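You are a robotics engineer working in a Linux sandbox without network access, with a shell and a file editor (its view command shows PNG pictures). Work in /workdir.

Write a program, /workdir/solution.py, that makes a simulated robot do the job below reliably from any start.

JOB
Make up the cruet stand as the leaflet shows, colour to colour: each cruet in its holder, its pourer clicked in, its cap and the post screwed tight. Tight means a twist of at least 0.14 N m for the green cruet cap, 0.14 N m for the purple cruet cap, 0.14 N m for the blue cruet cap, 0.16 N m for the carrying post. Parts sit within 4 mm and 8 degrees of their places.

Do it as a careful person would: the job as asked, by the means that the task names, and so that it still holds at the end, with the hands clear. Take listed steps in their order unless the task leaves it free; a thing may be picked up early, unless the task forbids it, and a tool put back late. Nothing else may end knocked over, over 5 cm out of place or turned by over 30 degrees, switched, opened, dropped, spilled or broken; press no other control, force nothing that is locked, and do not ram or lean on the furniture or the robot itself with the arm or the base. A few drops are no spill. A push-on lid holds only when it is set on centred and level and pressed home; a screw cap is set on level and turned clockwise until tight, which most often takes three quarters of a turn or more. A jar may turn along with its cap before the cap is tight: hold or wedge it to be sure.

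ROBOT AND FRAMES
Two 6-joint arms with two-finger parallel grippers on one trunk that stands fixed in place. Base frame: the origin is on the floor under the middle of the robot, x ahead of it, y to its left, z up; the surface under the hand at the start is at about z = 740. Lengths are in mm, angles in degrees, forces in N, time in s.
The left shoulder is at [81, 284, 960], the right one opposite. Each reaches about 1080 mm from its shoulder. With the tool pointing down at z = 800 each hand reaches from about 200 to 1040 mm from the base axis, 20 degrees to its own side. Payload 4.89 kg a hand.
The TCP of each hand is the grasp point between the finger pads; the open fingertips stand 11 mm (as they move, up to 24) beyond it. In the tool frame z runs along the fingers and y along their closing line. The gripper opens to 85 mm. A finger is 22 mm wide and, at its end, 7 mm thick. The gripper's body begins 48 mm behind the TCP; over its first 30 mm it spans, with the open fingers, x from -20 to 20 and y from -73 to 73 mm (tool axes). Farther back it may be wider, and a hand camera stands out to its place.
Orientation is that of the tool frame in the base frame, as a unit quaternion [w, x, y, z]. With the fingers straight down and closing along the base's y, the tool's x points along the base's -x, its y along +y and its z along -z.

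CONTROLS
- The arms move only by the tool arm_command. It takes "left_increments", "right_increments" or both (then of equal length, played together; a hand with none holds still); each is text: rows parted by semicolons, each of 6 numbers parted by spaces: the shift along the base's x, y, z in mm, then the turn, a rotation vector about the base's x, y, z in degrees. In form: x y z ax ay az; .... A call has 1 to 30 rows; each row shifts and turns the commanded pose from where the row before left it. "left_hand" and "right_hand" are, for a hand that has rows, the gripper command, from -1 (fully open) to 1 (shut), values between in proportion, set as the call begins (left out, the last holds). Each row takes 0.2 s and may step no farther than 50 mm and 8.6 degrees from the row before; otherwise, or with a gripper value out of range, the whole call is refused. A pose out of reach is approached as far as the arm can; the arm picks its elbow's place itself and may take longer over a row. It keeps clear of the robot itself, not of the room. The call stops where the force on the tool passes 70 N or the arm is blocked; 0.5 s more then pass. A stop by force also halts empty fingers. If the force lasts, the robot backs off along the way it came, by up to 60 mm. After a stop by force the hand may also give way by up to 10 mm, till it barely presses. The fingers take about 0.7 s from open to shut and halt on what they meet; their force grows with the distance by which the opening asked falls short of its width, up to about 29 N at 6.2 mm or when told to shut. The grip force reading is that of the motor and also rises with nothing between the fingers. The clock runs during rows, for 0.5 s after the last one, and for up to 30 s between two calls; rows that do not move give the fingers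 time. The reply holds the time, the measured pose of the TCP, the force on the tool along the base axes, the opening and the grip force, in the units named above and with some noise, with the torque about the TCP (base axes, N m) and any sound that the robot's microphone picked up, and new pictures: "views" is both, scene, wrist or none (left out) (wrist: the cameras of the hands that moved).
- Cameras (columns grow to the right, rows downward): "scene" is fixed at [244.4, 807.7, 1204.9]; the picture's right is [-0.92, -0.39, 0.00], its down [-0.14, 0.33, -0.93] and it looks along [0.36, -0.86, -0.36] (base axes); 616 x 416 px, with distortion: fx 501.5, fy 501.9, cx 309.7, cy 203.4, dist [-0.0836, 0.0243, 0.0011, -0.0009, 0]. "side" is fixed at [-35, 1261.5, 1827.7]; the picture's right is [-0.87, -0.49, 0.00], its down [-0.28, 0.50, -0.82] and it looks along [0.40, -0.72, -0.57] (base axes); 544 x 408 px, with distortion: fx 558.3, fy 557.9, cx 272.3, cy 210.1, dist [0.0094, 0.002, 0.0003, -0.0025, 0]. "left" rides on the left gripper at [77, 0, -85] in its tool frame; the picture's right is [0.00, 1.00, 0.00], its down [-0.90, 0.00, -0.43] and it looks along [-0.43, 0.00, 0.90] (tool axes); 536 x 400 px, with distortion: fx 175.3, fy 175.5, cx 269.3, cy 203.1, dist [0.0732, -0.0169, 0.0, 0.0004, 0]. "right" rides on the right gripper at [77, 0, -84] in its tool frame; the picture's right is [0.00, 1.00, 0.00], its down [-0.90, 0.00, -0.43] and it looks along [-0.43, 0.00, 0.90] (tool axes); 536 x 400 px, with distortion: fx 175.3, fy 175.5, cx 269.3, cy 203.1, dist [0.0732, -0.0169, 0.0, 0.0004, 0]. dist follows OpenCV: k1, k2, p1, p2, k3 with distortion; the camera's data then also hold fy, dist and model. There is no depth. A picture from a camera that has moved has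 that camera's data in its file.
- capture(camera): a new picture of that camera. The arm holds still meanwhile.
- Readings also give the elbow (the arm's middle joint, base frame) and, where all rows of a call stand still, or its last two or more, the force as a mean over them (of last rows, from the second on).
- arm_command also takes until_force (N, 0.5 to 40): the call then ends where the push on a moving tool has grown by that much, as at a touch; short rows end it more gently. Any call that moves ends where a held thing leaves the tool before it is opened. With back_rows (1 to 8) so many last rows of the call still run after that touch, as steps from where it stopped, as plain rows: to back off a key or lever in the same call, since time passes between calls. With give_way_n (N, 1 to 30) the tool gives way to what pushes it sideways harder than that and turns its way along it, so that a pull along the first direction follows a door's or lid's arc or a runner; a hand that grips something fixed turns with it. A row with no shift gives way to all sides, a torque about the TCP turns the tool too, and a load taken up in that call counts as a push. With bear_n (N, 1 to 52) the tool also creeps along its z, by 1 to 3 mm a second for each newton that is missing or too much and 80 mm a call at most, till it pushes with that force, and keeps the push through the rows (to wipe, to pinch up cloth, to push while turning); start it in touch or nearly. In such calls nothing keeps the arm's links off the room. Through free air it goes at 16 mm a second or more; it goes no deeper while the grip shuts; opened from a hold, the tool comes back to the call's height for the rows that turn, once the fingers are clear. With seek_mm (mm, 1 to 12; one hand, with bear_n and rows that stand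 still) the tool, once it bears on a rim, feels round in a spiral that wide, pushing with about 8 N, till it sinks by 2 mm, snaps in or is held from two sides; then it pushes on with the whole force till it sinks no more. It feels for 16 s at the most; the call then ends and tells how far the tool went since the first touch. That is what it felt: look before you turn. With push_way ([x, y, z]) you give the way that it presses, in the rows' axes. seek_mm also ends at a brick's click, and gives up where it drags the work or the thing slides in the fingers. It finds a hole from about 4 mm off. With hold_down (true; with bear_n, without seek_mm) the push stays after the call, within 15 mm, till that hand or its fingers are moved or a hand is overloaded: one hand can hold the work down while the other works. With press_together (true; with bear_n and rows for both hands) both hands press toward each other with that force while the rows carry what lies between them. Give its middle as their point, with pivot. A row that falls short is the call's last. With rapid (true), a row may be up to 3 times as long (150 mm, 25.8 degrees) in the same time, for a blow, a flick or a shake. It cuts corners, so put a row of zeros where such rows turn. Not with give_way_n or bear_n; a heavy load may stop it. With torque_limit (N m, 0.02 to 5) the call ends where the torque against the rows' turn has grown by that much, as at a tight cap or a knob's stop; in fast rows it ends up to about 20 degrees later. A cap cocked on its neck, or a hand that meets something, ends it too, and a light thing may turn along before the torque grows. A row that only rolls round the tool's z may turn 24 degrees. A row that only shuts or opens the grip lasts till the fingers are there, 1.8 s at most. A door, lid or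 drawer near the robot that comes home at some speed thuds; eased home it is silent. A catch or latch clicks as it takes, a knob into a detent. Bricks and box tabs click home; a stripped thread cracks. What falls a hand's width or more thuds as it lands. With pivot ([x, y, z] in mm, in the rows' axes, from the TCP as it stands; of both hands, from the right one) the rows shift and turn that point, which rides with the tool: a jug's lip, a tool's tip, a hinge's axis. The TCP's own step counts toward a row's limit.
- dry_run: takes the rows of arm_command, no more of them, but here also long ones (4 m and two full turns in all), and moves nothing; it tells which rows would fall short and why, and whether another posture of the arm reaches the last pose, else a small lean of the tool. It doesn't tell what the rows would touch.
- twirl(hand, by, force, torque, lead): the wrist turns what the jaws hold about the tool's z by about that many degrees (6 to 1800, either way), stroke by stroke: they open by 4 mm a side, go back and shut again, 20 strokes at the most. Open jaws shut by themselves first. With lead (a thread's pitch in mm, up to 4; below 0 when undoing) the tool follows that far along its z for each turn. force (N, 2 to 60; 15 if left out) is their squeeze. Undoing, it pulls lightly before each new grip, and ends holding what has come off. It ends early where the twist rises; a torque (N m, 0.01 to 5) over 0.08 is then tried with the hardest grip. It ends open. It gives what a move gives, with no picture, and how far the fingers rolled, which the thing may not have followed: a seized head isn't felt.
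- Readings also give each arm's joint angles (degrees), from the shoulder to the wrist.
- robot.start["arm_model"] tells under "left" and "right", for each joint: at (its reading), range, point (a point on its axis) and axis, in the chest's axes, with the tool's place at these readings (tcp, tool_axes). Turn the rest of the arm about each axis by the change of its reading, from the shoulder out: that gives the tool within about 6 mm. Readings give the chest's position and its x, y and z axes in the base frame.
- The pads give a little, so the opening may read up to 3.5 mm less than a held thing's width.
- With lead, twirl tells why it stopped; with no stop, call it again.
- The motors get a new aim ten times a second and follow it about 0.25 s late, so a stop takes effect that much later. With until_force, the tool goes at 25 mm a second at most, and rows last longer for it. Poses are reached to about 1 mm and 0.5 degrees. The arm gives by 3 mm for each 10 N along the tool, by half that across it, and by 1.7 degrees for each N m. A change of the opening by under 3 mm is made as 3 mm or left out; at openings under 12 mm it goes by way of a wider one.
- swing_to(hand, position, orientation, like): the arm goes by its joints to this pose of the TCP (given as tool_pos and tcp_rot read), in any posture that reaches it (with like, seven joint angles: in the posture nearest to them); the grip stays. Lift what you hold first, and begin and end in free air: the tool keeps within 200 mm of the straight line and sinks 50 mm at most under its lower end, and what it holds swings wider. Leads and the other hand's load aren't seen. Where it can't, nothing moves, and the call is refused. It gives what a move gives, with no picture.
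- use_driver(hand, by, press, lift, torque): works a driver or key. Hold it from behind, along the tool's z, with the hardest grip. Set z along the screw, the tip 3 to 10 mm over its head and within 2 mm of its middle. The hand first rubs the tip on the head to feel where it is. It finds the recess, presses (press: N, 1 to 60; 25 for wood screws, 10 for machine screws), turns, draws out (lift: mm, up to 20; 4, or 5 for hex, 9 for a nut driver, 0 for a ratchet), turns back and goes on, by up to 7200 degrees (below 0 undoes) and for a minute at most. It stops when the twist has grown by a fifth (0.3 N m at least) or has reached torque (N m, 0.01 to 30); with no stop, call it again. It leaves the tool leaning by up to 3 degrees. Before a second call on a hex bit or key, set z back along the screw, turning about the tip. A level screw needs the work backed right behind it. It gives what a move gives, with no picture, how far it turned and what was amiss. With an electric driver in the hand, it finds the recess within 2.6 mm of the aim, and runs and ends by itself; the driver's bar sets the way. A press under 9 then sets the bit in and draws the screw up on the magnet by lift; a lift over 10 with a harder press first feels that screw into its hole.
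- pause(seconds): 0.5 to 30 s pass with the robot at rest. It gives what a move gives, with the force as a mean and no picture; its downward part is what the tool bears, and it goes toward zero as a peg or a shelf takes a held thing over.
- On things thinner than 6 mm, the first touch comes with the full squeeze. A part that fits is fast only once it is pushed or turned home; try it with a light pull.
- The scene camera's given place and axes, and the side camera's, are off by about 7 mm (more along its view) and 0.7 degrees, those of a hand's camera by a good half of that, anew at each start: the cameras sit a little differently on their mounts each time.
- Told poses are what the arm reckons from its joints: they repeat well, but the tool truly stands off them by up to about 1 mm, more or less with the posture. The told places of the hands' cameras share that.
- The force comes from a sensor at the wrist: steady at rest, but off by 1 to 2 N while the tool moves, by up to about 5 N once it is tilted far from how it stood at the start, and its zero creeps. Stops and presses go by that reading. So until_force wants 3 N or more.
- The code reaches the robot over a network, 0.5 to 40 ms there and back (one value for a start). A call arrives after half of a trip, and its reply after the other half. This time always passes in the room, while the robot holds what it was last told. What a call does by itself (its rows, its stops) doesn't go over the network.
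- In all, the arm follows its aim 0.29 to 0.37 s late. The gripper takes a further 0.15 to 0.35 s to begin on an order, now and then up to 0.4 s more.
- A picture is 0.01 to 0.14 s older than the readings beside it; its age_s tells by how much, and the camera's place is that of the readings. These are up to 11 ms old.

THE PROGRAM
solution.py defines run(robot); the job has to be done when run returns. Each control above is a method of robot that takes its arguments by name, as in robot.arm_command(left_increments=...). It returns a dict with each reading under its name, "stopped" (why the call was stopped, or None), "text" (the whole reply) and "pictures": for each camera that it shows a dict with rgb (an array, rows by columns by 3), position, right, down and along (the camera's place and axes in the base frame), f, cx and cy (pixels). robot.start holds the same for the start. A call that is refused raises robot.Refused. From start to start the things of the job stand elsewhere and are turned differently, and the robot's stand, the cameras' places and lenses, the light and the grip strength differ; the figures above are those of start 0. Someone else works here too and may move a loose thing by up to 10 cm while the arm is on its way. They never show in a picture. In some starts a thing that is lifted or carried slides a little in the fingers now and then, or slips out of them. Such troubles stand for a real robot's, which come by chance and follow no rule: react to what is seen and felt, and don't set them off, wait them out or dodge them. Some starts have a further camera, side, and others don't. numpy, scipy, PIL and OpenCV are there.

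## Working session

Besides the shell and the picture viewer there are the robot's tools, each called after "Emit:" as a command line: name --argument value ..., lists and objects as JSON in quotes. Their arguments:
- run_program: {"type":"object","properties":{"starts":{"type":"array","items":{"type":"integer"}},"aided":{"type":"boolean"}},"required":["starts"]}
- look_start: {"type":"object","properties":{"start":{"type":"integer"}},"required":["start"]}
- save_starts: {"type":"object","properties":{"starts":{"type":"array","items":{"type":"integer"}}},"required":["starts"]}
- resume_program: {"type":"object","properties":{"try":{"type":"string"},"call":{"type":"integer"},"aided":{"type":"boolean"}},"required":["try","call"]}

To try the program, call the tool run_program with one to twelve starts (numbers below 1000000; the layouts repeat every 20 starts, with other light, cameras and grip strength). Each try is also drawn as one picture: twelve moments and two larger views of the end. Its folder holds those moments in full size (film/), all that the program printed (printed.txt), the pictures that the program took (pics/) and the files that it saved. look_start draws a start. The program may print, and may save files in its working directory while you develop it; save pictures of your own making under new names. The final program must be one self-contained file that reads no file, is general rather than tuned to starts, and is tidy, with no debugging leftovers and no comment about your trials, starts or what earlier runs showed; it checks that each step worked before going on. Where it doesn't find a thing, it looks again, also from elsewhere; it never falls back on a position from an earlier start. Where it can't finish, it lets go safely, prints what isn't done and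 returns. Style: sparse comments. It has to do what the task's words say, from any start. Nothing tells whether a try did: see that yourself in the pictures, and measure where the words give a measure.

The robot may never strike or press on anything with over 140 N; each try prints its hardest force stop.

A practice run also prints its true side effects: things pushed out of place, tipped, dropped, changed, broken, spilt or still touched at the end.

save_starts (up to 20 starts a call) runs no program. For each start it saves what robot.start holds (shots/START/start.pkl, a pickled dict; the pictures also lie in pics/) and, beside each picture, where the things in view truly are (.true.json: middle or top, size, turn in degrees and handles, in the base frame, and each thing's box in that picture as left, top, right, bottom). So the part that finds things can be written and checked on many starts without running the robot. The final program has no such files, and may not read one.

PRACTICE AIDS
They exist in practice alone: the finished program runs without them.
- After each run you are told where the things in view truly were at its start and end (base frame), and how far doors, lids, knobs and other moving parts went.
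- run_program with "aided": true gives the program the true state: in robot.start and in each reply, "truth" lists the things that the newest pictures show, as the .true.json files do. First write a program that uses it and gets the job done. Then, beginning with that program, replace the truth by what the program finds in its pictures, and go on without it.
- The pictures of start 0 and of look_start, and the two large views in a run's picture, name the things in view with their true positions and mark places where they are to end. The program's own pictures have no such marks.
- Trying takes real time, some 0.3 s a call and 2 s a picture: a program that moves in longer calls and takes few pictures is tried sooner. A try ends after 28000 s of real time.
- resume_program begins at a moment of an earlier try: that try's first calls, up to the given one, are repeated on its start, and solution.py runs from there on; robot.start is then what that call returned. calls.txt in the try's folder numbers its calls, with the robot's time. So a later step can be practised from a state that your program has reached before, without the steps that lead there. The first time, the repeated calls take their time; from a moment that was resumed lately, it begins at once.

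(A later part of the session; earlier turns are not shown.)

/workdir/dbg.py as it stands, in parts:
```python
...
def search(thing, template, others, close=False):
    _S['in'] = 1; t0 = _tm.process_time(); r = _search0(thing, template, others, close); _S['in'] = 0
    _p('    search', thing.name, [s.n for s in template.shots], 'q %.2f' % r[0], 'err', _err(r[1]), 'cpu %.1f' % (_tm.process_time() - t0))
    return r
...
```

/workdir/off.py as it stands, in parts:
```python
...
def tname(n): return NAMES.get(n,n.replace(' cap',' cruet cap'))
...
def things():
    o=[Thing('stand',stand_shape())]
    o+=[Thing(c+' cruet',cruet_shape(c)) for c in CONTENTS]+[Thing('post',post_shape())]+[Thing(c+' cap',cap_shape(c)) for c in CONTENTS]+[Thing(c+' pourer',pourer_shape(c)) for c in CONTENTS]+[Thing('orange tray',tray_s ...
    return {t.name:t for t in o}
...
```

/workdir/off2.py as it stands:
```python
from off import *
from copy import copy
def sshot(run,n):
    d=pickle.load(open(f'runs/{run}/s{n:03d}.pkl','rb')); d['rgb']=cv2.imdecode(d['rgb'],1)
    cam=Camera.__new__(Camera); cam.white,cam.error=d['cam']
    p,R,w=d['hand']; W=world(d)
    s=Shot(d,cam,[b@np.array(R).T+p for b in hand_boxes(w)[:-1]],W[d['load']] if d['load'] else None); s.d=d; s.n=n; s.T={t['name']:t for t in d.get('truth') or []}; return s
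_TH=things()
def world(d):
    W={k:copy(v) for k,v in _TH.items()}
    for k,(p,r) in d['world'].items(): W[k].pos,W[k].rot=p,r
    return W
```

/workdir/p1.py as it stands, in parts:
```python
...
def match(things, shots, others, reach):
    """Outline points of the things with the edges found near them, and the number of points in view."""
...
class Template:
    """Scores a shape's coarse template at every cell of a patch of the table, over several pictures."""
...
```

```bash
cd /workdir; for d in runs/018_*; do echo "== $d $(tail -1 $d/log.txt)"; grep -E "TROUBLE|TRUTH|stopped|  off " $d/log.txt | grep -v "twist" | head -12; grep mouth $d/log.txt | awk '{printf "%s ", $NF}'; grep "twist 0" $d/log.txt | awk '{printf "tw%s ", $3}'; grep clicked $d/log.txt | awk '{printf "c%s ", $4}'; echo; done
```

```text
== runs/018_start202  981.2 END cpu 26
 206.2    TRUTH green pourer [610.0, -243.0, 758.0] -> [649.0, -277.0, 758.0] 0
-0.36 -0.28 -0.39 tw0.21 tw0.21 tw0.21 tw0.24 c24 c1 c26 
== runs/018_start204  996.0 END cpu 21
 124.0     off [-2.4 -0.6  0.7] at [817.4 180.3 914.8]
 285.8     off [0.1 0.5 3. ] at [764.3  40.5 903. ]
 852.8     off [ 1.7 -2.3  0.2] at [785.4 -18.6 943.4]
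-0.45 -0.28 -0.22 tw0.23 tw0.39 tw0.32 tw0.23 c25 c2 c29 
== runs/018_start208 1003.4 END cpu 29
 247.3     off [-0.1  0.8  2.9] at [725.   -7.  904.3]
 320.0    TRUTH blue pourer [668.0, -447.0, 751.0] -> [592.0, -504.0, 752.0] 90
 355.7    TRUTH blue pourer [504.0, -151.0, 751.0] -> [500.0, -151.0, 752.0] 90
-0.12 -0.37 -0.34 -0.30 -0.29 tw0.33 tw0.21 tw0.20 tw0.28 c20 c16 c1 
== runs/018_start209  938.8 END cpu 22
 280.5     off [-0.4 -0.3  2.6] at [ 690.3 -147.7  903.6]
-0.32 -0.33 -0.29 tw0.33 tw0.25 tw0.20 tw0.25 c18 c23 c25 
== runs/018_start210  957.1 END cpu 25
 237.1     off [-0.1  0.   2.9] at [680.1  -1.6 903.3]
 309.0    TRUTH blue pourer [658.0, -394.0, 755.0] -> [697.0, -322.0, 756.0] 90
 408.9     off [0.  0.1 3. ] at [759.2 -65.2 903.1]
-0.42 -0.27 -0.31 tw0.20 tw0.39 tw0.46 tw0.24 c28 c23 c15 
== runs/018_start211  931.6 END cpu 21
-0.36 -0.33 -0.33 tw0.23 tw0.39 tw0.24 tw0.23 c24 c19 c28 
== runs/018_start213 1000.1 END cpu 24
 201.6     off [-1.   2.3  0.1] at [ 680.    -2.5 1050.1]
 270.4    TRUTH purple pourer [705.0, -315.0, 758.0] -> [736.0, -377.0, 758.0] 0
-0.37 -0.27 -0.35 tw0.25 tw0.23 tw0.35 tw0.23 c22 c28 c27 
== runs/018_start214  995.0 END cpu 22
 348.1 TROUBLE the blue pourer is no longer where it was call 216
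-0.38 -0.31 -0.40 tw0.38 tw0.30 tw0.22 tw0.21 c3 c22 c27 
== runs/018_start215  967.8 END cpu 21
-0.31 -0.29 -0.39 tw0.43 tw0.24 tw0.43 tw0.22 c17 c1 c30 
== runs/018_start217  971.2 END cpu 22
 332.1    TRUTH blue pourer [467.0, -151.0, 752.0] -> [462.0, -151.0, 752.0] 90
-0.54 -0.32 -0.32 tw0.22 tw0.26 tw0.25 tw0.21 c22 c2 c21 
== runs/018_start218  944.9 END cpu 20
 236.4     off [0.1 0.1 2.9] at [603.4  96.  903.2]
 396.5     off [0.  0.8 3. ] at [695.6  52.  903.5]
-0.41 -0.27 -0.40 tw0.22 tw0.27 tw0.20 tw0.22 c16 c23 c20 
== runs/018_start219  987.5 END cpu 23
 834.3     off [2.1 1.4 0.8] at [ 637.6  -64.1 1046.1]
-0.43 -0.32 -0.36 tw0.44 tw0.43 tw0.43 tw0.22 c2 c24 c31 
```

```bash
cd /workdir && python - <<'E'
import re,glob,numpy as np,collections
Q=collections.defaultdict(list)
for d in sorted(glob.glob('runs/018_*')):
    for l in open(d+'/log.txt'):
        m=re.search(r'search (.*?) \[(.*?)\] q ([\d.]+) err (.*) cpu ([\d.]+)',l)
        if m:
            n=len(m.group(2).split(','))
            Q[(m.group(1),'near' if n==2 else 'far')].append((float(m.group(3)),d[-3:],m.group(4),float(m.group(5))))
for k,v in sorted(Q.items()):
    v.sort(); print(k,len(v),'min',v[0][:3],'med %.2f'%v[len(v)//2][0],'cpu max %.1f'%max(x[3] for x in v))
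E
grep -h "feel True" runs/018_*/log.txt | awk '{print}' | python -c "
import sys,re
for l in sys.stdin:
    m=re.search(r'at \[(.*?)\] from goal \[(.*?)\]',l); p=[float(x) for x in m.group(1).split()]
    if p[2]<790: print(l.strip())
"
```

```text
('blue cap', 'far') 12 min (0.75, '218', '[-0.7 -0.6 -0.4] tilt 0/0') med 0.88 cpu max 0.4
('blue cap', 'near') 14 min (0.61, '213', '[ 0.3 -0.  -1.2] tilt 0/0') med 0.67 cpu max 1.6
('blue cruet', 'far') 24 min (0.43, '209', '[-10.    3.    5.6] tilt 0/0') med 0.59 cpu max 0.9
('blue cruet', 'near') 12 min (0.72, '208', '[-1.6 -1.6  2.2] tilt 0/0') med 0.77 cpu max 0.4
('blue pourer', 'far') 12 min (0.62, '210', '[-1.1  0.4 -0.6] tilt 89/90') med 0.74 cpu max 0.7
('blue pourer', 'near') 41 min (0.39, '208', '[74.2 56.6  1.9] tilt 89/90') med 0.79 cpu max 1.9
('cream tray', 'far') 12 min (0.34, '208', '[3.5 7.8 0. ] tilt 0/0') med 0.39 cpu max 0.1
('cream tray', 'near') 2 min (0.46, '204', '[  2.  -10.8   0. ] tilt 0/0') med 0.48 cpu max 0.1
('green cap', 'far') 12 min (0.68, '204', '[-0.9 -3.3 -3.2] tilt 0/0') med 0.80 cpu max 0.4
('green cap', 'near') 12 min (0.61, '208', '[ 1.3 -1.1 -1. ] tilt 0/0') med 0.66 cpu max 1.7
('green cruet', 'far') 25 min (0.2, '204', '[ 9.2 -1.6  2.4] tilt 0/0') med 0.55 cpu max 0.9
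('green cruet', 'near') 12 min (0.76, '211', '[-0.4  1.   0.5] tilt 0/0') med 0.82 cpu max 0.4
('green pourer', 'far') 12 min (0.63, '218', '[-0.4 -0.8 -0.2] tilt 0/0') med 0.78 cpu max 0.8
('green pourer', 'near') 15 min (0.56, '202', '[-8.2 10.6  9.5] tilt 23/0') med 0.79 cpu max 1.9
('orange tray', 'far') 12 min (0.67, '211', '[ 2.5 -0.4  0. ] tilt 0/0') med 0.71 cpu max 0.1
('post', 'far') 24 min (0.62, '209', '[3.9 0.9 3.1] tilt 0/0') med 0.83 cpu max 0.5
('post', 'near') 17 min (0.0, '202', '[-0.1  1.3 -1.6] tilt 0/0') med 0.80 cpu max 0.1
('purple cap', 'far') 12 min (0.65, '204', '[-1.3 -4.7 -4.3] tilt 0/0') med 0.77 cpu max 0.4
('purple cap', 'near') 13 min (0.0, '215', '[ 0.6 -1.  -0.7] tilt 0/0') med 0.78 cpu max 0.2
('purple cruet', 'far') 24 min (0.15, '215', '[ 200.9 -408.3  -36.5] tilt 89/0') med 0.47 cpu max 0.8
('purple cruet', 'near') 12 min (0.74, '211', '[0.1 0.6 0.3] tilt 0/0') med 0.80 cpu max 0.4
('purple pourer', 'far') 12 min (0.63, '204', '[-1.2 -1.9 -1.9] tilt 0/0') med 0.78 cpu max 0.7
('purple pourer', 'near') 13 min (0.74, '218', '[-0.6 -0.3  0.6] tilt 0/0') med 0.82 cpu max 0.4
('stand', 'far') 12 min (0.37, '211', '[ 0.8 -8.4  0. ] tilt 0/0') med 0.55 cpu max 0.4
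241.8   feel True at [ 408.7 -149.3  767.7] from goal [-1.3  0.7 30.3] F [-0.4  0.3  1.6]
358.8   feel True at [ 405.8 -144.6  766.3] from goal [ 1.5  1.1 30.6] F [-0.4  0.5  0.3]
392.7   feel True at [ 410.9 -135.5  766.9] from goal [ 1.  -0.7 30.7] F [0.2 1.3 0.4]
367.1   feel True at [ 575.4 -149.8  767. ] from goal [ 1.1  0.4 29.9] F [0.1 0.8 1. ]
399.4   feel True at [ 573.6 -134.5  766.2] from goal [-0.8  0.7 31.3] F [-1.5  1.5  0.9]
354.4   feel True at [ 504.7 -148.7  768.4] from goal [ 1.9  0.6 31.1] F [-0.1  0.4  0. ]
385.8   feel True at [ 504.1 -133.1  767.1] from goal [ 1.2  1.2 33.1] F [ 2.6 -1.1 -2.3]
323.4   feel True at [ 439.7 -150.8  765.1] from goal [ 0.5  0.5 29.6] F [-0.2 -0.4 -0.3]
353.8   feel True at [ 432.3 -133.3  765. ] from goal [-0.1  1.1 30. ] F [ 1.9 -2.2  1.5]
340.9   feel True at [ 493.  -148.6  766.8] from goal [ 1.5  0.8 29.2] F [0.4 0.  0.9]
372.2   feel True at [ 491.4 -133.5  765.1] from goal [-0.1  0.3 31. ] F [1.1 0.7 0.9]
325.4   feel True at [ 469.6 -149.4  767.6] from goal [ 0.1 -0.3 29.8] F [ 0.6 -0.4  0.9]
357.8   feel True at [ 469.6 -132.3  764.9] from goal [ 0.1  1.8 30. ] F [ 1.3 -1.4  1. ]
352.1   feel True at [ 534.2 -147.7  767.3] from goal [ 0.9  0.6 29.4] F [ 0.1 -0.4  0.7]
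386.9   feel True at [ 532.  -133.9  766.6] from goal [ 1.7  0.  29.5] F [ 0.  -5.1 -0.2]
328.6   feel True at [ 493.9 -151.8  767.6] from goal [-1.1 -0.4 31. ] F [0.5 0.9 1.1]
380.4   feel True at [ 495.7 -132.1  764. ] from goal [ 0.7  0.8 31.2] F [-1.5  0.   1.4]
332.9   feel True at [ 410.7 -148.6  766.7] from goal [ 0.6  0.9 31.5] F [0.1 0.  0.3]
366.0   feel True at [ 409.6 -135.3  766.3] from goal [-0.5 -0.6 31.5] F [-0.7  1.3  1.7]
330.8   feel True at [ 466.9 -150.   769. ] from goal [-0.3 -1.  32.1] F [ 0.1 -0.3  1.8]
362.8   feel True at [ 467.8 -130.6  764.1] from goal [ 0.7  1.6 29. ] F [-1.6 -0.8  0.6]
325.7   feel True at [ 398.1 -150.   768. ] from goal [ 0.7  0.5 30.9] F [0.2 1.2 0.4]
357.4   feel True at [ 427.2 -133.   765.6] from goal [-0.2  1.7 30.7] F [2.5 0.6 1.8]
338.7   feel True at [ 422.9 -149.4  766.2] from goal [ 0.4  0.7 30.3] F [1.1 0.4 1.3]
371.8   feel True at [ 422.3 -134.6  765.8] from goal [-0.2 -0.5 32.2] F [-1.1 -1.8  2.1]
```

```bash
cd /workdir && grep -n -B14 -A3 "clicked at 1 N" runs/018_start202/log.txt | cut -c1-200; echo; grep -n -B12 -A12 "TROUBLE" runs/018_start214/log.txt | cut -c1-200; for d in runs/018_*; do echo -n "$(grep -c 'heard.*snap' $d/log.txt) "; done; grep -h heard runs/018_*/log.txt | cut -c8- | sort | uniq -c
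```

```text
126- 299.7       fit purple pourer [58] q 0.81 moved [ 0.4 -0.4  0. ] rot [0. 0. 0.] err [-0.5  1.   0.3] tilt 0/0
127- 302.1   feel False at [ 614.3 -309.7  777.9] from goal [ 0.3 -0.1  0.1] F [-0.1  0.3  0.1]
128- 302.1       fit purple pourer [59] q 0.77 moved [-0.3  0.   0. ] rot [0. 0. 0.] err [-1.2  1.4  0.3] tilt 0/0
129- 302.1       fit purple pourer [56, 57, 59] q 0.80 moved [-0.2  0.   0.2] rot [0. 0. 0.] err [-1.2  1.4  0.5] tilt 0/0
130- 303.8       fit-held purple pourer [60] q 0.86 moved [0.3 0.4 0.4] rot [0. 0. 0.] err [-0.4  0.7 -0.9] tilt 0/0
131- 303.8   took purple pourer right yaw 0 tilt 0 w 22.8 load [ 0.4  0.1 34. ] call 197
132- 310.4       fit-held purple pourer [61] q 0.95 moved [ 0.  -0.  -0.2] rot [0. 0. 0.] err [-0.8  0.6 -0.6] tilt 0/0
133- 310.4       fit-held purple pourer [61] q 0.95 moved [-0.   0.  -0.2] rot [0. 0. 0.] err [-0.8  0.6 -0.6] tilt 0/0
134- 310.4       fit-held purple pourer [61] q 0.97 moved [ 0.2 -0.  -0.3] rot [ 0.  -0.8 -0. ] err [-0.9  0.7 -0.5] tilt 0/0
135- 310.4       fit stand [61] q 0.69 moved [0.7 0.1 0. ] rot [0.  0.  0.1] err [ 0.6  0.4 -0.6] tilt 0/0
136- 310.4   aim [640.   -4.7 894.4] yaw -30 tilt -0 load err [-0.7  0.2 -0.4] tilt 0/0 base err [-1.3  0.6 -0.1] tilt 0/0
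137- 315.1     heard: snap
138- 315.1   feel True at [641.   -5.3 894.1] from goal [ 1.6 -1.2 15.7] F [-0.5  0.1 -0.5]
139- 320.0   feel True at [640.3  -5.8 902. ] from goal [-0.4 -0.6  7.8] F [-0.5  0.   1.3]
140: 323.9   clicked at 1 N
141- 330.1       fit purple pourer [62, 63] q 0.93 moved [ 0.6 -0.2  1.1] rot [0. 0. 0.] err [-0.7  0.4  0. ] tilt 0/0
142- 330.1 MOUNT blue pourer call 215
143- 341.2     search blue pourer [64, 65] q 0.80 err [-0.9  1.  -0.4] tilt 89/90 cpu 0.3

131- 315.5       fit blue pourer [57] q 0.86 moved [ 0.3 -0.4  0. ] rot [0. 0. 0.] err [-1.   0.5  0.8] tilt 89/90
132- 318.0   feel False at [ 602.7 -262.   767.7] from goal [-1.1 -0.6 -0.2] F [1.2 0.9 0.8]
133- 318.0       fit blue pourer [58] q 0.80 moved [ 0.  -0.5  0. ] rot [0. 0. 0.] err [-1.3  0.4  0.8] tilt 89/90
134- 318.0       fit blue pourer [55, 56, 58] q 0.82 moved [ 0.3 -0.2 -0.4] rot [0. 0. 0.] err [-1.   0.7  0.5] tilt 89/90
135- 320.0       fit-held blue pourer [59] q 0.38 moved [-0.1  0.4 -0.2] rot [0. 0. 0.] err [-0.5 -0.5  0.6] tilt 89/90
136- 320.0   took blue pourer right yaw 36 tilt 0 w 22.8 load [-14.6   0.   16.2] call 199
137- 326.8   feel False at [ 493.9 -152.   774.6] from goal [-1.1 -0.6  0. ] F [0.6 0.4 1. ]
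138- 328.6   feel True at [ 493.9 -151.8  767.6] from goal [-1.1 -0.4 31. ] F [0.5 0.9 1.1]
139- 339.6     search blue pourer [60, 61] q 0.83 err [-1.7  0.8  0.6] tilt 90/90 cpu 0.4
140- 345.2       fit blue pourer [62] q 0.83 moved [ 1.  -4.6  0. ] rot [0. 0. 0.] err [-0.8 -3.8  0.6] tilt 90/90
141- 348.1   feel False at [ 495.2 -161.5  767.9] from goal [ 0.7 -0.1  0.3] F [2.9 0.1 1.9]
142- 348.1       fit blue pourer [63] q 0.45 moved [ 0.9 -4.   0. ] rot [0. 0. 0.] err [-0.8 -3.2  0.6] tilt 90/90
143: 348.1 TROUBLE the blue pourer is no longer where it was call 216
144- 358.0     search blue pourer [64, 65] q 0.80 err [-1.1  0.7 -0.1] tilt 90/90 cpu 0.3
145- 363.6       fit blue pourer [66] q 0.80 moved [ 0.4 -2.7  0. ] rot [0. 0. 0.] err [-0.8 -2.  -0.1] tilt 90/90
146- 366.5   feel False at [ 496.2 -160.1  767.8] from goal [1.  1.5 0.9] F [2.8 0.  2.3]
147- 366.5       fit blue pourer [67] q 0.65 moved [ 0.4 -3.7  0. ] rot [0. 0. 0.] err [-0.8 -3.  -0.1] tilt 90/90
148- 366.5       fit blue pourer [64, 65, 67] q 0.73 moved [ 0.5 -0.2 -0.9] rot [0. 0. 0.] err [-0.7  0.5 -0.9] tilt 90/90
149- 368.7       fit-held blue pourer [68] q 0.00 moved [0.2 0.8 0.5] rot [0. 0. 0.] err [-0.8  0.6 -0.4] tilt 90/90
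150- 368.7   took blue pourer right yaw 92 tilt 40 w 22.8 load [-7.7 -0.  28.4] call 230
151- 370.2       fit-held blue pourer [69] q 0.93 moved [ 0.4  0.  -0. ] rot [0. 0. 0.] err [-0.6  0.4 -0.8] tilt 89/90
152- 370.2       fit-held blue pourer [69] q 0.93 moved [ 0.3 -0.   0. ] rot [0. 0. 0.] err [-0.6  0.4 -0.8] tilt 89/90
153- 370.2       fit-held blue pourer [69] q 0.94 moved [0.3 0.  0. ] rot [-0.  -0.2 -0. ] err [-0.6  0.4 -0.8] tilt 90/90
154- 378.7   feel False at [ 495.8 -132.3  771.5] from goal [0.8 0.6 0.7] F [-2.1  0.5 -1.1]
155- 380.4   feel True at [ 495.7 -132.1  764. ] from goal [ 0.7  0.8 31.2] F [-1.5  0.   1.4]
3 3 3 3 3 3 3 3 3 3 3 3      36     heard: snap
```

```bash
cd /workdir && grep -n -A12 "TRUTH green pourer" runs/018_start202/log.txt | cut -c1-200; echo;  grep -n -B6 -A22 "TRUTH blue pourer \[668" runs/018_start208/log.txt | cut -c1-200; grep -n -B3 -A3 "search post.*q 0.00" runs/018_start202/log.txt | cut -c1-200
```

```text
84: 206.2    TRUTH green pourer [610.0, -243.0, 758.0] -> [649.0, -277.0, 758.0] 0
85- 206.2     search green pourer [39, 40] q 0.64 err [-48.3 175.7  13. ] tilt 42/0 cpu 1.9
86- 215.9     search green pourer [41, 42] q 0.56 err [-8.2 10.6  9.5] tilt 23/0 cpu 1.0
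87- 224.9     search green pourer [43, 44] q 0.75 err [-1.2  0.  -1.6] tilt 64/0 cpu 0.3
88- 224.9       fit blue cap [43, 44] q 0.66 moved [0.7 0.1 0.2] rot [0. 0. 0.] err [ 0.3  1.2 -1.4] tilt 0/0
89- 224.9       fit green cap [43, 44] q 0.92 moved [ 0.3 -0.1  0.6] rot [0. 0. 0.] err [ 0.1  1.2 -1.4] tilt 0/0
90- 224.9       fit purple cap [43, 44] q 0.93 moved [ 0.6 -0.5  0.3] rot [0. 0. 0.] err [-0.  -0.5 -2.1] tilt 0/0
91- 224.9       fit blue pourer [43, 44] q 0.50 moved [ 0.4 -0.8  0.2] rot [0. 0. 0.] err [ 1.6 -1.8 -2.2] tilt 128/90
92- 224.9       fit purple pourer [43, 44] q 0.89 moved [ 0.4 -0.5  0.6] rot [0. 0. 0.] err [-0.7  1.  -0.2] tilt 0/0
93- 224.9       fit orange tray [43, 44] q 0.72 moved [-0.8 -1.2  0. ] rot [ 0.   0.  -0.2] err [ 0.1 -0.5  0. ] tilt 0/0
94- 228.2       fit green pourer [45] q 0.67 moved [-0.1  0.7  0. ] rot [0. 0. 0.] err [-1.4  0.7 -1.6] tilt 64/0
95- 230.6   feel False at [ 648.6 -276.5  771.4] from goal [-0.3  0.4 -0.5] F [-0.5  0.3  0.2]
96- 230.6       fit green pourer [46] q 0.52 moved [0.6 0.6 0. ] rot [0. 0. 0.] err [-0.6  0.6 -1.6] tilt 64/0

123- 288.9   feel True at [ 703.8 -104.4  895.7] from goal [-0.5  1.5 18. ] F [-1.5  0.8  1.4]
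124- 294.1   feel True at [ 704.1 -105.1  904. ] from goal [-0.1 -0.5  9.4] F [-0.9  0.2  1.1]
125- 299.3     heard: snap
126- 303.5   clicked at 16 N
127- 309.9       fit purple pourer [53, 54] q 0.86 moved [-0.1 -0.8  0.7] rot [0. 0. 0.] err [ 0.9 -1.   0.1] tilt 0/0
128- 309.9 MOUNT blue pourer call 189
129: 320.0    TRUTH blue pourer [668.0, -447.0, 751.0] -> [592.0, -504.0, 752.0] 90
130- 321.3     search blue pourer [55, 56] q 0.39 err [74.2 56.6  1.9] tilt 89/90 cpu 1.9
131- 328.9     search blue pourer [57, 58] q 0.58 err [-0.4  0.1  0.5] tilt 89/90 cpu 1.4
132- 335.9     search blue pourer [59, 60] q 0.78 err [ 0.2 -1.   0. ] tilt 89/90 cpu 0.3
133- 335.9       fit orange tray [59, 60] q 0.78 moved [2.9 7.6 0. ] rot [ 0.   0.  -0.3] err [3.8 4.9 0. ] tilt 0/0
134- 339.1       fit blue pourer [61] q 0.82 moved [ 0.4 -0.   0. ] rot [0. 0. 0.] err [ 0.6 -1.   0. ] tilt 89/90
135- 341.6   feel False at [ 594.  -505.4  768.4] from goal [0.6 0.1 0.3] F [-0.2 -0.2 -0.5]
136- 341.6       fit blue pourer [62] q 0.75 moved [ 0.3 -0.4  0. ] rot [0. 0. 0.] err [ 0.5 -1.4  0. ] tilt 89/90
137- 341.6       fit blue pourer [59, 60, 62] q 0.77 moved [-0.2 -0.1  0.4] rot [0. 0. 0.] err [ 0.  -1.1  0.4] tilt 89/90
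138- 343.2       fit-held blue pourer [63] q 0.76 moved [-0.  -0.6  0.1] rot [0. 0. 0.] err [ 0.  -0.2  1.4] tilt 89/90
139- 343.2   took blue pourer right yaw -23 tilt 0 w 22.8 load [-12.5  -0.   16.1] call 214
140- 352.6   feel False at [ 504.4 -148.7  776. ] from goal [1.6 0.6 0.7] F [-0.9 -0.1 -0.5]
141- 354.4   feel True at [ 504.7 -148.7  768.4] from goal [ 1.9  0.6 31.1] F [-0.1  0.4  0. ]
142- 355.7    TRUTH blue pourer [504.0, -151.0, 751.0] -> [500.0, -151.0, 752.0] 90
143- 364.3     search blue pourer [64, 65] q 0.73 err [ 0.4 -1.2  0.1] tilt 90/90 cpu 0.3
144- 364.3       fit orange tray [64, 65] q 0.61 moved [ 1.1 -6.5  0. ] rot [0.  0.  2.1] err [ 4.9 -1.6  0. ] tilt 0/0
145- 369.8       fit blue pourer [66] q 0.78 moved [ 0.4 -0.7  0. ] rot [0. 0. 0.] err [ 0.8 -1.8  0.1] tilt 90/90
146- 372.7   feel False at [ 501.7 -162.8  767.4] from goal [1.1 0.6 0.3] F [-3.3 -0.6  0. ]
147- 372.7       fit blue pourer [67] q 0.76 moved [ 0.4 -1.5  0. ] rot [0. 0. 0.] err [ 0.8 -2.7  0.1] tilt 90/90
148- 372.7       fit blue pourer [64, 65, 67] q 0.75 moved [ 0.5 -0.2 -0.6] rot [0. 0. 0.] err [ 0.9 -1.4 -0.5] tilt 90/90
149- 374.2       fit-held blue pourer [68] q 0.00 moved [0. 0. 0.] rot [0. 0. 0.] err [ 0.6 -1.4  0.5] tilt 90/90
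150- 374.2   took blue pourer right yaw 91 tilt 40 w 22.8 load [-9.2  0.1 28.1] call 232
151- 375.7       fit-held blue pourer [69] q 0.80 moved [ 0.6  0.  -0.6] rot [0. 0. 0.] err [ 0.6 -2.2  0.7] tilt 89/90
47- 120.5     search purple cruet [21, 22] q 0.83 err [-0.1  1.6 -0.4] tilt 0/0 cpu 0.3
48- 120.5       fit blue cruet [21, 22] q 0.83 moved [-0.3  0.1 -0.2] rot [0.  0.  0.1] err [-0.9  1.6 -0.1] tilt 0/0
49- 120.5       fit post [21, 22] q 0.00 moved [0. 0. 0.] rot [0. 0. 0.] err [-0.1  1.3 -1.6] tilt 0/0
50: 120.5     search post [21, 22] q 0.00 err [-0.1  1.3 -1.6] tilt 0/0 cpu 0.1
51- 120.5       fit cream tray [21, 22] q 0.42 moved [-1.   3.3  0. ] rot [ 0.   0.  -0.2] err [1.6 5.5 0. ] tilt 0/0
52- 123.1       fit purple cruet [23] q 0.99 moved [-0.2 -0.1  0. ] rot [0. 0. 0.] err [-0.3  1.5 -0.4] tilt 0/0
53- 127.2   feel False at [604.8 236.6 820.7] from goal [-0.1  0.  -0.4] F [ 0.4  0.6 -0.2]
```

```bash
cd /workdir && sed -n 96,125p runs/018_start202/log.txt | cut -c1-180; cat sv.py; python sv.py v/a.png 1 3 018_start202 39 40 41 42 43 44
```

```text
 230.6       fit green pourer [46] q 0.52 moved [0.6 0.6 0. ] rot [0. 0. 0.] err [-0.6  0.6 -1.6] tilt 64/0
 230.6       fit green pourer [43, 44, 46] q 0.66 moved [-0.2  0.1  0.4] rot [0. 0. 0.] err [-1.4  0.1 -1.2] tilt 64/0
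 231.9       fit-held green pourer [47] q 0.62 moved [-0.1  1.  -0.1] rot [0. 0. 0.] err [-1.5  1.4 -2.1] tilt 64/0
 231.9   took green pourer right yaw 5 tilt 0 w 22.8 load [-11.9  -0.   21.2] call 144
 240.1   feel False at [ 409.  -149.2  775.2] from goal [-1.   0.8 -0.2] F [-0.4  0.1  0. ]
 241.8   feel True at [ 408.7 -149.3  767.7] from goal [-1.3  0.7 30.3] F [-0.4  0.3  1.6]
 252.5     search green pourer [48, 49] q 0.83 err [-0.3  0.3 -0.9] tilt 0/0 cpu 0.3
 253.9       fit green pourer [50] q 0.81 moved [ 0.1 -0.   0. ] rot [0. 0. 0.] err [-0.2  0.3 -0.9] tilt 0/0
 256.3   feel False at [ 408.8 -148.8  773.5] from goal [ 0.1 -0.1 -0.1] F [-0.4  0.4  0.3]
 256.3       fit green pourer [51] q 0.68 moved [ 0.5 -0.1  0. ] rot [0. 0. 0.] err [ 0.2  0.2 -0.9] tilt 0/0
 256.3       fit green pourer [48, 49, 51] q 0.76 moved [ 0.1 -0.   0.2] rot [0. 0. 0.] err [-0.2  0.3 -0.7] tilt 0/0
 257.8       fit-held green pourer [52] q 0.68 moved [-0.   0.7 -0.1] rot [0. 0. 0.] err [-0.2  0.9 -0.6] tilt 0/0
 257.8   took green pourer right yaw 0 tilt 0 w 22.8 load [-0.2  0.  33.8] call 162
 263.4       fit-held green pourer [53] q 0.94 moved [-0.  -0.   0.5] rot [0. 0. 0.] err [-0.8  0.9 -0.7] tilt 0/0
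 263.4       fit-held green pourer [53] q 0.94 moved [0.  0.  0.5] rot [0. 0. 0.] err [-0.8  0.9 -0.7] tilt 0/0
 263.4       fit-held green pourer [53] q 0.96 moved [ 0.4 -0.  -0.2] rot [ 0.  -0.5  0. ] err [-1.2  0.6 -0. ] tilt 0/0
 263.4       fit stand [53] q 0.56 moved [ 0.4 -0.4  0. ] rot [0.  0.  0.2] err [ 0.3 -0.1 -0.6] tilt 0/0
 263.4   aim [ 629.  -104.3  894.7] yaw 30 tilt -0 load err [-0.5  0.3 -0.8] tilt 0/0 base err [-0.9  0.8 -0.1] tilt 0/0
 268.0   feel True at [ 629.7 -104.   895.2] from goal [ 1.2  0.7 16.5] F [-0.3 -0.7  1.8]
 272.9   feel True at [ 629.4 -103.7  903.4] from goal [-0.4  0.4  9.2] F [-0.3  0.2  1.4]
 278.3     heard: snap
 280.8   clicked at 24 N
 287.0       fit green pourer [54, 55] q 0.94 moved [ 0.9 -0.   1. ] rot [0. 0. 0.] err [-0.9  0.8 -0.1] tilt 0/0
 287.0 MOUNT purple pourer call 184
 296.8     search purple pourer [56, 57] q 0.82 err [-1.   1.4  0.3] tilt 0/0 cpu 0.3
 296.8       fit blue cap [56, 57] q 0.80 moved [ 0.3  0.3 -0.1] rot [0. 0. 0.] err [ 0.5  1.5 -1.5] tilt 0/0
 296.8       fit green cap [56, 57] q 0.84 moved [ 0.6  0.3 -0. ] rot [0. 0. 0.] err [ 0.7  1.5 -1.4] tilt 0/0
 296.8       fit purple cap [56, 57] q 0.92 moved [0.  0.1 0. ] rot [0. 0. 0.] err [-0.  -0.5 -2. ] tilt 0/0
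 296.8       fit blue pourer [56, 57] q 0.52 moved [ 2.5  1.  -0.1] rot [0. 0. 0.] err [ 2.2 -1.9 -2.3] tilt 128/90
 296.8       fit orange tray [56, 57] q 0.73 moved [0.6 0.5 0. ] rot [0.  0.  0.2] err [ 0.6 -0.   0. ] tilt 0/0
# sv.py out scale cols run n1 n2 ... : montage of saved shots (rotated so that ahead is up)
import sys,pickle,cv2,numpy as np
out,sc,cols,run=sys.argv[1],float(sys.argv[2]),int(sys.argv[3]),sys.argv[4]
crop=None; ims=[]
for a in sys.argv[5:]:
    if a.startswith('crop='): crop=[int(x) for x in a[5:].split(',')]; continue
    if a.startswith('run='): run=a[4:]; continue
    d=pickle.load(open(f'runs/{run}/s{int(a):03d}.pkl','rb')); im=cv2.imdecode(d['rgb'],1)[...,::-1]
    if crop: im=im[crop[1]:crop[3],crop[0]:crop[2]]
    im=np.ascontiguousarray(cv2.resize(im,None,fx=sc,fy=sc,interpolation=cv2.INTER_CUBIC)); cv2.putText(im,a,(4,16),0,.55,(0,255,255),1); ims.append(im)
while len(ims)%cols: ims.append(ims[0]*0)
cv2.imwrite(out,np.vstack([np.hstack(ims[i:i+cols]) for i in range(0,len(ims),cols)]))
```

View /workdir/v/a.png

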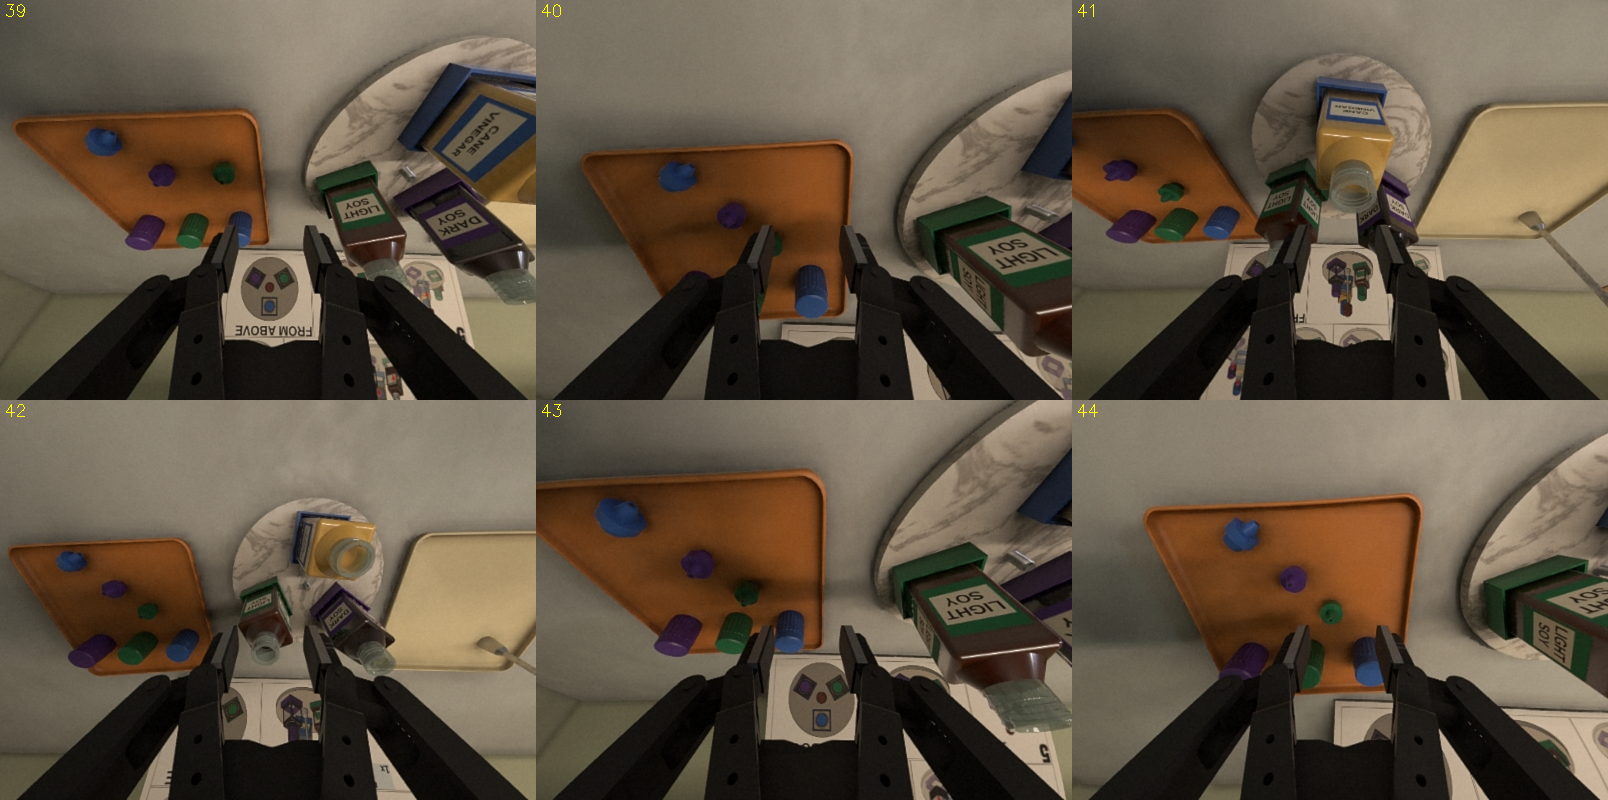

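```bash
cd /workdir && cat off.py | head -60; cat t25.py; cat > t29.py <<'E'
from off2 import *
import sys
run,name=sys.argv[1],sys.argv[2]; ns=[int(a) for a in sys.argv[3:]]
shots=[sshot(run,n) for n in ns]; W=world(shots[-1].d); th=W[name]
others=[t for k,t in W.items() if k!=name and t.pos is not None]
T=shots[-1].T.get(tname(name))
import off
f0=fit
log=[]
def ff(things,sh,oth,give,*a,**k):
    q=f0(things,sh,oth,give,*a,**k); g=things[0]
    m,iv=match([g],sh,oth,2); m0,iv0=match([g],sh,[],2)
    log.append((q,g.lean,g.middle,iv,iv0,g.bottom)); return q
search.__globals__['fit']=ff
q,g=search(th,Template(shots,th.middle,(150,150),2.5),others,True)
print(q,g.lean,g.middle,T['centre'],T['tilt'])
for l in sorted(log,key=lambda x:-x[0])[:14]: print('q %.2f lean %.0f'%l[:2],l[2].round(),l[3],l[4],'bottom %.0f'%l[5])
print('upright',[(round(l[0],2),l[2].round()) for l in log if l[1]<5][:4])
E
export OMP_NUM_THREADS=1; python t29.py 018_start202 "green pourer" 39 40; python t29.py 018_start202 "green pourer" 41 42; python t29.py 018_start202 "green pourer" 43 44
```

```text
import pickle,glob,time,importlib,sys,numpy as np,cv2
from p1 import *
np.set_printoptions(precision=2,suppress=True,linewidth=190)
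NAMES={'blue cruet':'vinegar cruet','green cruet':'light soy cruet','purple cruet':'dark soy cruet','stand':'cruet stand','post':'carrying post'}
def tname(n): return NAMES.get(n,n.replace(' cap',' cruet cap'))
def shot(f,cam):
    d=pickle.load(open(f,'rb')); p,R,w=d['hand']; s=Shot(d,cam,[b@np.array(R).T+p for b in hand_boxes(w)[:-1]]); s.d=d; s.name=f.split('/')[-1][:-4]; s.T={t['name']:t for t in d.get('truth') or []}; return s
def loadrun(D):
    cams={h:Camera(pickle.load(open(D+h+'_over.pkl','rb'))['rgb']) for h in 'lr'}
    S={}
    for f in sorted(glob.glob(D+'[lr]_*.pkl')): s=shot(f,cams[f.split('/')[-1][0]]); S[s.name]=s
    T={}
    for s in S.values(): T.update(s.T)
    return cams,S,T
def things():
    o=[Thing('stand',stand_shape())]
    o+=[Thing(c+' cruet',cruet_shape(c)) for c in CONTENTS]+[Thing('post',post_shape())]+[Thing(c+' cap',cap_shape(c)) for c in CONTENTS]+[Thing(c+' pourer',pourer_shape(c)) for c in CONTENTS]+[Thing('orange tray',tray_shape('orange',14)),Thing('cream tray',tray_shape('cream',24))]
    return {t.name:t for t in o}
def err(t,T):
    r=T.get(tname(t.name))
    if r is None or t.pos is None: return np.full(4,np.nan)
    if t.lean>45: a=wrap(bearing(-t.rot[:,2])-r['yaw'])
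    else: a=wrap(bearing(t.rot[:,0])-r['yaw']-90,t.shape.period) if t.shape.period else 0
    if abs(t.lean-r['tilt'])>30: a=999
    return np.r_[t.middle-r['centre'],a]
def draw(shot,ts,others=(),sc=4,pad=15,crop=True):
    M,n=match(ts,[shot],others,2); pts=np.vstack([shot.project(t.world(np.vstack([p for _,ps,_ in t.shape.skins for p in ps]))) for t in ts])
    x0,y0=np.clip(pts.min(0).astype(int)-pad,0,380); x1,y1=np.maximum(pts.max(0).astype(int)+pad,[x0+10,y0+10])
    if not crop: x0=y0=0;x1=y1=999
    im=cv2.resize(np.clip(shot.image[y0:y1,x0:x1,::-1]*170,0,255).astype(np.uint8),None,fx=sc,fy=sc,interpolation=cv2.INTER_CUBIC)
    P=lambda p:tuple(np.round((p-[x0,y0]+.5)*sc-.5).astype(int))
    for t in ts:
        for _,ps,way in t.shape.skins:
            ps=[t.world(p) for p in ps]; s=shot.pose()[0]-ps[0].mean(0)
            if way is not None and s@t.rot@way<.3*length(s): continue
            for p in shot.project(shot.outline(ps)[0]): cv2.circle(im,P(p),0,(0,0,255),-1)
    for _,p,nn,tg in M:
        px=shot.project(p)
        for a,b,c in zip(px,nn,tg): cv2.circle(im,P(a),0,(0,255,255),-1); cv2.circle(im,P(a+b*(c-a@b)),0,(255,255,255),-1)
    return np.ascontiguousarray(im[::-1,::-1])
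def tile(ims,cols,out):
    H=max(i.shape[0] for i in ims); W=max(i.shape[1] for i in ims)
    ims=[cv2.copyMakeBorder(i,0,H-i.shape[0],0,W-i.shape[1],0) for i in ims]
    while len(ims)%cols: ims.append(ims[0]*0)
    cv2.imwrite(out,np.vstack([np.hstack(ims[i:i+cols]) for i in range(0,len(ims),cols)]))
from off2 import *
import sys,re
def axis(yaw,tilt): return (turn(yaw+180)@spin([0,tilt,0]))[:,2]
def samples():
    for f in sorted(glob.glob('runs/015*/log.txt')):
        for l in open(f):
            m=re.search(r'SAMPLE (.*?) (\[[\d, ]+\]) (\[.*?\]) (\S+) (\S+)',l)
            if m: yield f.split('/')[1],m.group(1),eval(m.group(2))[2:],np.array(eval(m.group(3))),float(m.group(4)),float(m.group(5))
    for run,name,ns in (('014_start115','green cruet',[34,35]),('014_start115','green cruet',[36,37]),('016_start162','blue pourer',[65,66]),('016_start162','blue pourer',[73,74]),('016_start162','blue pourer',[78,79]),('016_start162','blue pourer',[88,89]),('016_start162','blue pourer',[93,94])):
        r=sshot(run,ns[0]).T[tname(name)]; yield run,name,ns,np.array(r['centre']),r['yaw'],r['tilt']
if __name__=='__main__':
  for i,(run,name,ns,c,yaw,tilt) in enumerate(samples()):
    if i%2!=int(sys.argv[1]) or (len(sys.argv)>3 and sys.argv[3] not in name): continue
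    shots=[sshot(run,n) for n in ns]; W=world(shots[-1].d); t=W[name]; t.pos=None
    oth=[o for o in W.values() if o is not t and o.pos is not None]
    t0=time.process_time(); tp=Template(shots,c,(150,150),2.5); f=[search(t,tp,oth,True)]; dt=time.process_time()-t0
    out='%s %s z %d tilt %d:'%(run[9:],name,c[2],tilt)
    for x in (f,):
        g=x[0][1]
        if g.pos is None: out+=' NONE'; continue
        e=g.middle-c; out+=' | q %.2f lean %d e %.0f'%(x[0][0],g.lean,length(e))
        if 'cap' in name: out+=' m %.2f'%mouth_up(g,shots)
    if f[0][0]<0.62 or length(e)>4 or abs(g.lean-tilt)>10 or 'cruet' in name and tilt: print(out,'cpu %.1f'%dt,flush=True)
0.6389783043790713 42.17104467059517 [ 600.73 -101.35  770.98] [649.0, -277.0, 758.0] 0
q 0.74 lean 42 [ 601. -101.  771.] 37 97 bottom 755
q 0.71 lean 21 [ 602. -100.  770.] 28 105 bottom 754
q 0.70 lean 22 [ 602. -100.  771.] 31 96 bottom 755
q 0.70 lean 64 [ 602. -101.  769.] 31 96 bottom 756
q 0.68 lean 72 [ 602. -100.  768.] 21 98 bottom 755
q 0.65 lean 132 [ 601. -100.  769.] 28 101 bottom 755
q 0.64 lean 21 [603. -99. 772.] 26 103 bottom 755
q 0.63 lean 63 [ 604. -102.  768.] 24 102 bottom 755
q 0.59 lean 45 [ 612. -131.  773.] 42 92 bottom 757
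q 0.57 lean 88 [ 609. -128.  766.] 57 107 bottom 754
q 0.57 lean 135 [603. -99. 767.] 36 102 bottom 753
q 0.55 lean 71 [ 602. -102.  769.] 33 104 bottom 757
q 0.53 lean 129 [ 611. -130.  773.] 57 89 bottom 759
q 0.52 lean 48 [ 599. -102.  773.] 50 109 bottom 758
upright [(0.43, array([ 609., -242.,  758.])), (0.42, array([ 610., -242.,  757.])), (0.0, array([ 740., -334.,  756.])), (0.0, array([ 642., -267.,  756.]))]
0.5606430487178982 23.868953984433514 [ 640.79 -266.4   767.53] [649.0, -277.0, 758.0] 0
q 0.66 lean 24 [ 641. -266.  768.] 67 67 bottom 751
q 0.60 lean 24 [ 639. -267.  769.] 71 71 bottom 753
q 0.60 lean 42 [ 640. -266.  767.] 62 62 bottom 751
q 0.60 lean 24 [ 641. -266.  768.] 70 70 bottom 752
q 0.59 lean 44 [ 640. -267.  767.] 71 71 bottom 751
q 0.58 lean 63 [ 638. -263.  768.] 63 63 bottom 755
q 0.53 lean 129 [ 640. -265.  767.] 63 63 bottom 753
q 0.52 lean 62 [ 640. -266.  766.] 70 70 bottom 753
q 0.52 lean 91 [ 639. -263.  767.] 70 70 bottom 756
q 0.51 lean 133 [ 641. -265.  767.] 68 68 bottom 753
q 0.50 lean 34 [ 642. -265.  769.] 69 69 bottom 752
q 0.50 lean 107 [ 639. -264.  765.] 74 74 bottom 754
q 0.46 lean 57 [ 642. -263.  768.] 70 70 bottom 754
q 0.44 lean 0 [ 637. -261.  770.] 73 73 bottom 755
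upright [(0.0, array([ 623., -139.,  756.])), (0.0, array([ 648., -136.,  756.])), (0.0, array([ 696., -116.,  756.])), (0.0, array([ 623., -139.,  756.]))]
0.7495986136437572 64.0 [ 647.76 -276.99  756.36] [649.0, -277.0, 758.0] 0
q 0.75 lean 64 [ 648. -277.  756.] 80 80 bottom 743
q 0.74 lean 0 [ 649. -277.  758.] 79 79 bottom 743
q 0.73 lean 128 [ 650. -277.  755.] 79 79 bottom 742
q 0.71 lean 24 [ 647. -276.  760.] 76 76 bottom 743
q 0.69 lean 90 [ 653. -277.  756.] 82 82 bottom 744
q 0.67 lean 128 [ 651. -278.  754.] 76 76 bottom 741
q 0.63 lean 64 [ 648. -275.  757.] 78 78 bottom 744
q 0.62 lean 128 [ 653. -276.  751.] 80 80 bottom 738
q 0.53 lean 90 [ 648. -277.  755.] 84 84 bottom 744
q 0.52 lean 128 [ 650. -280.  752.] 84 84 bottom 739
q 0.51 lean 90 [ 653. -280.  754.] 84 84 bottom 743
q 0.51 lean 90 [ 653. -276.  751.] 86 86 bottom 740
q 0.46 lean 64 [ 650. -280.  755.] 86 86 bottom 742
q 0.42 lean 64 [ 654. -280.  756.] 91 91 bottom 743
upright [(0.74, array([ 649., -277.,  758.])), (0.0, array([ 741., -334.,  756.])), (0.0, array([ 763., -346.,  756.]))]
```

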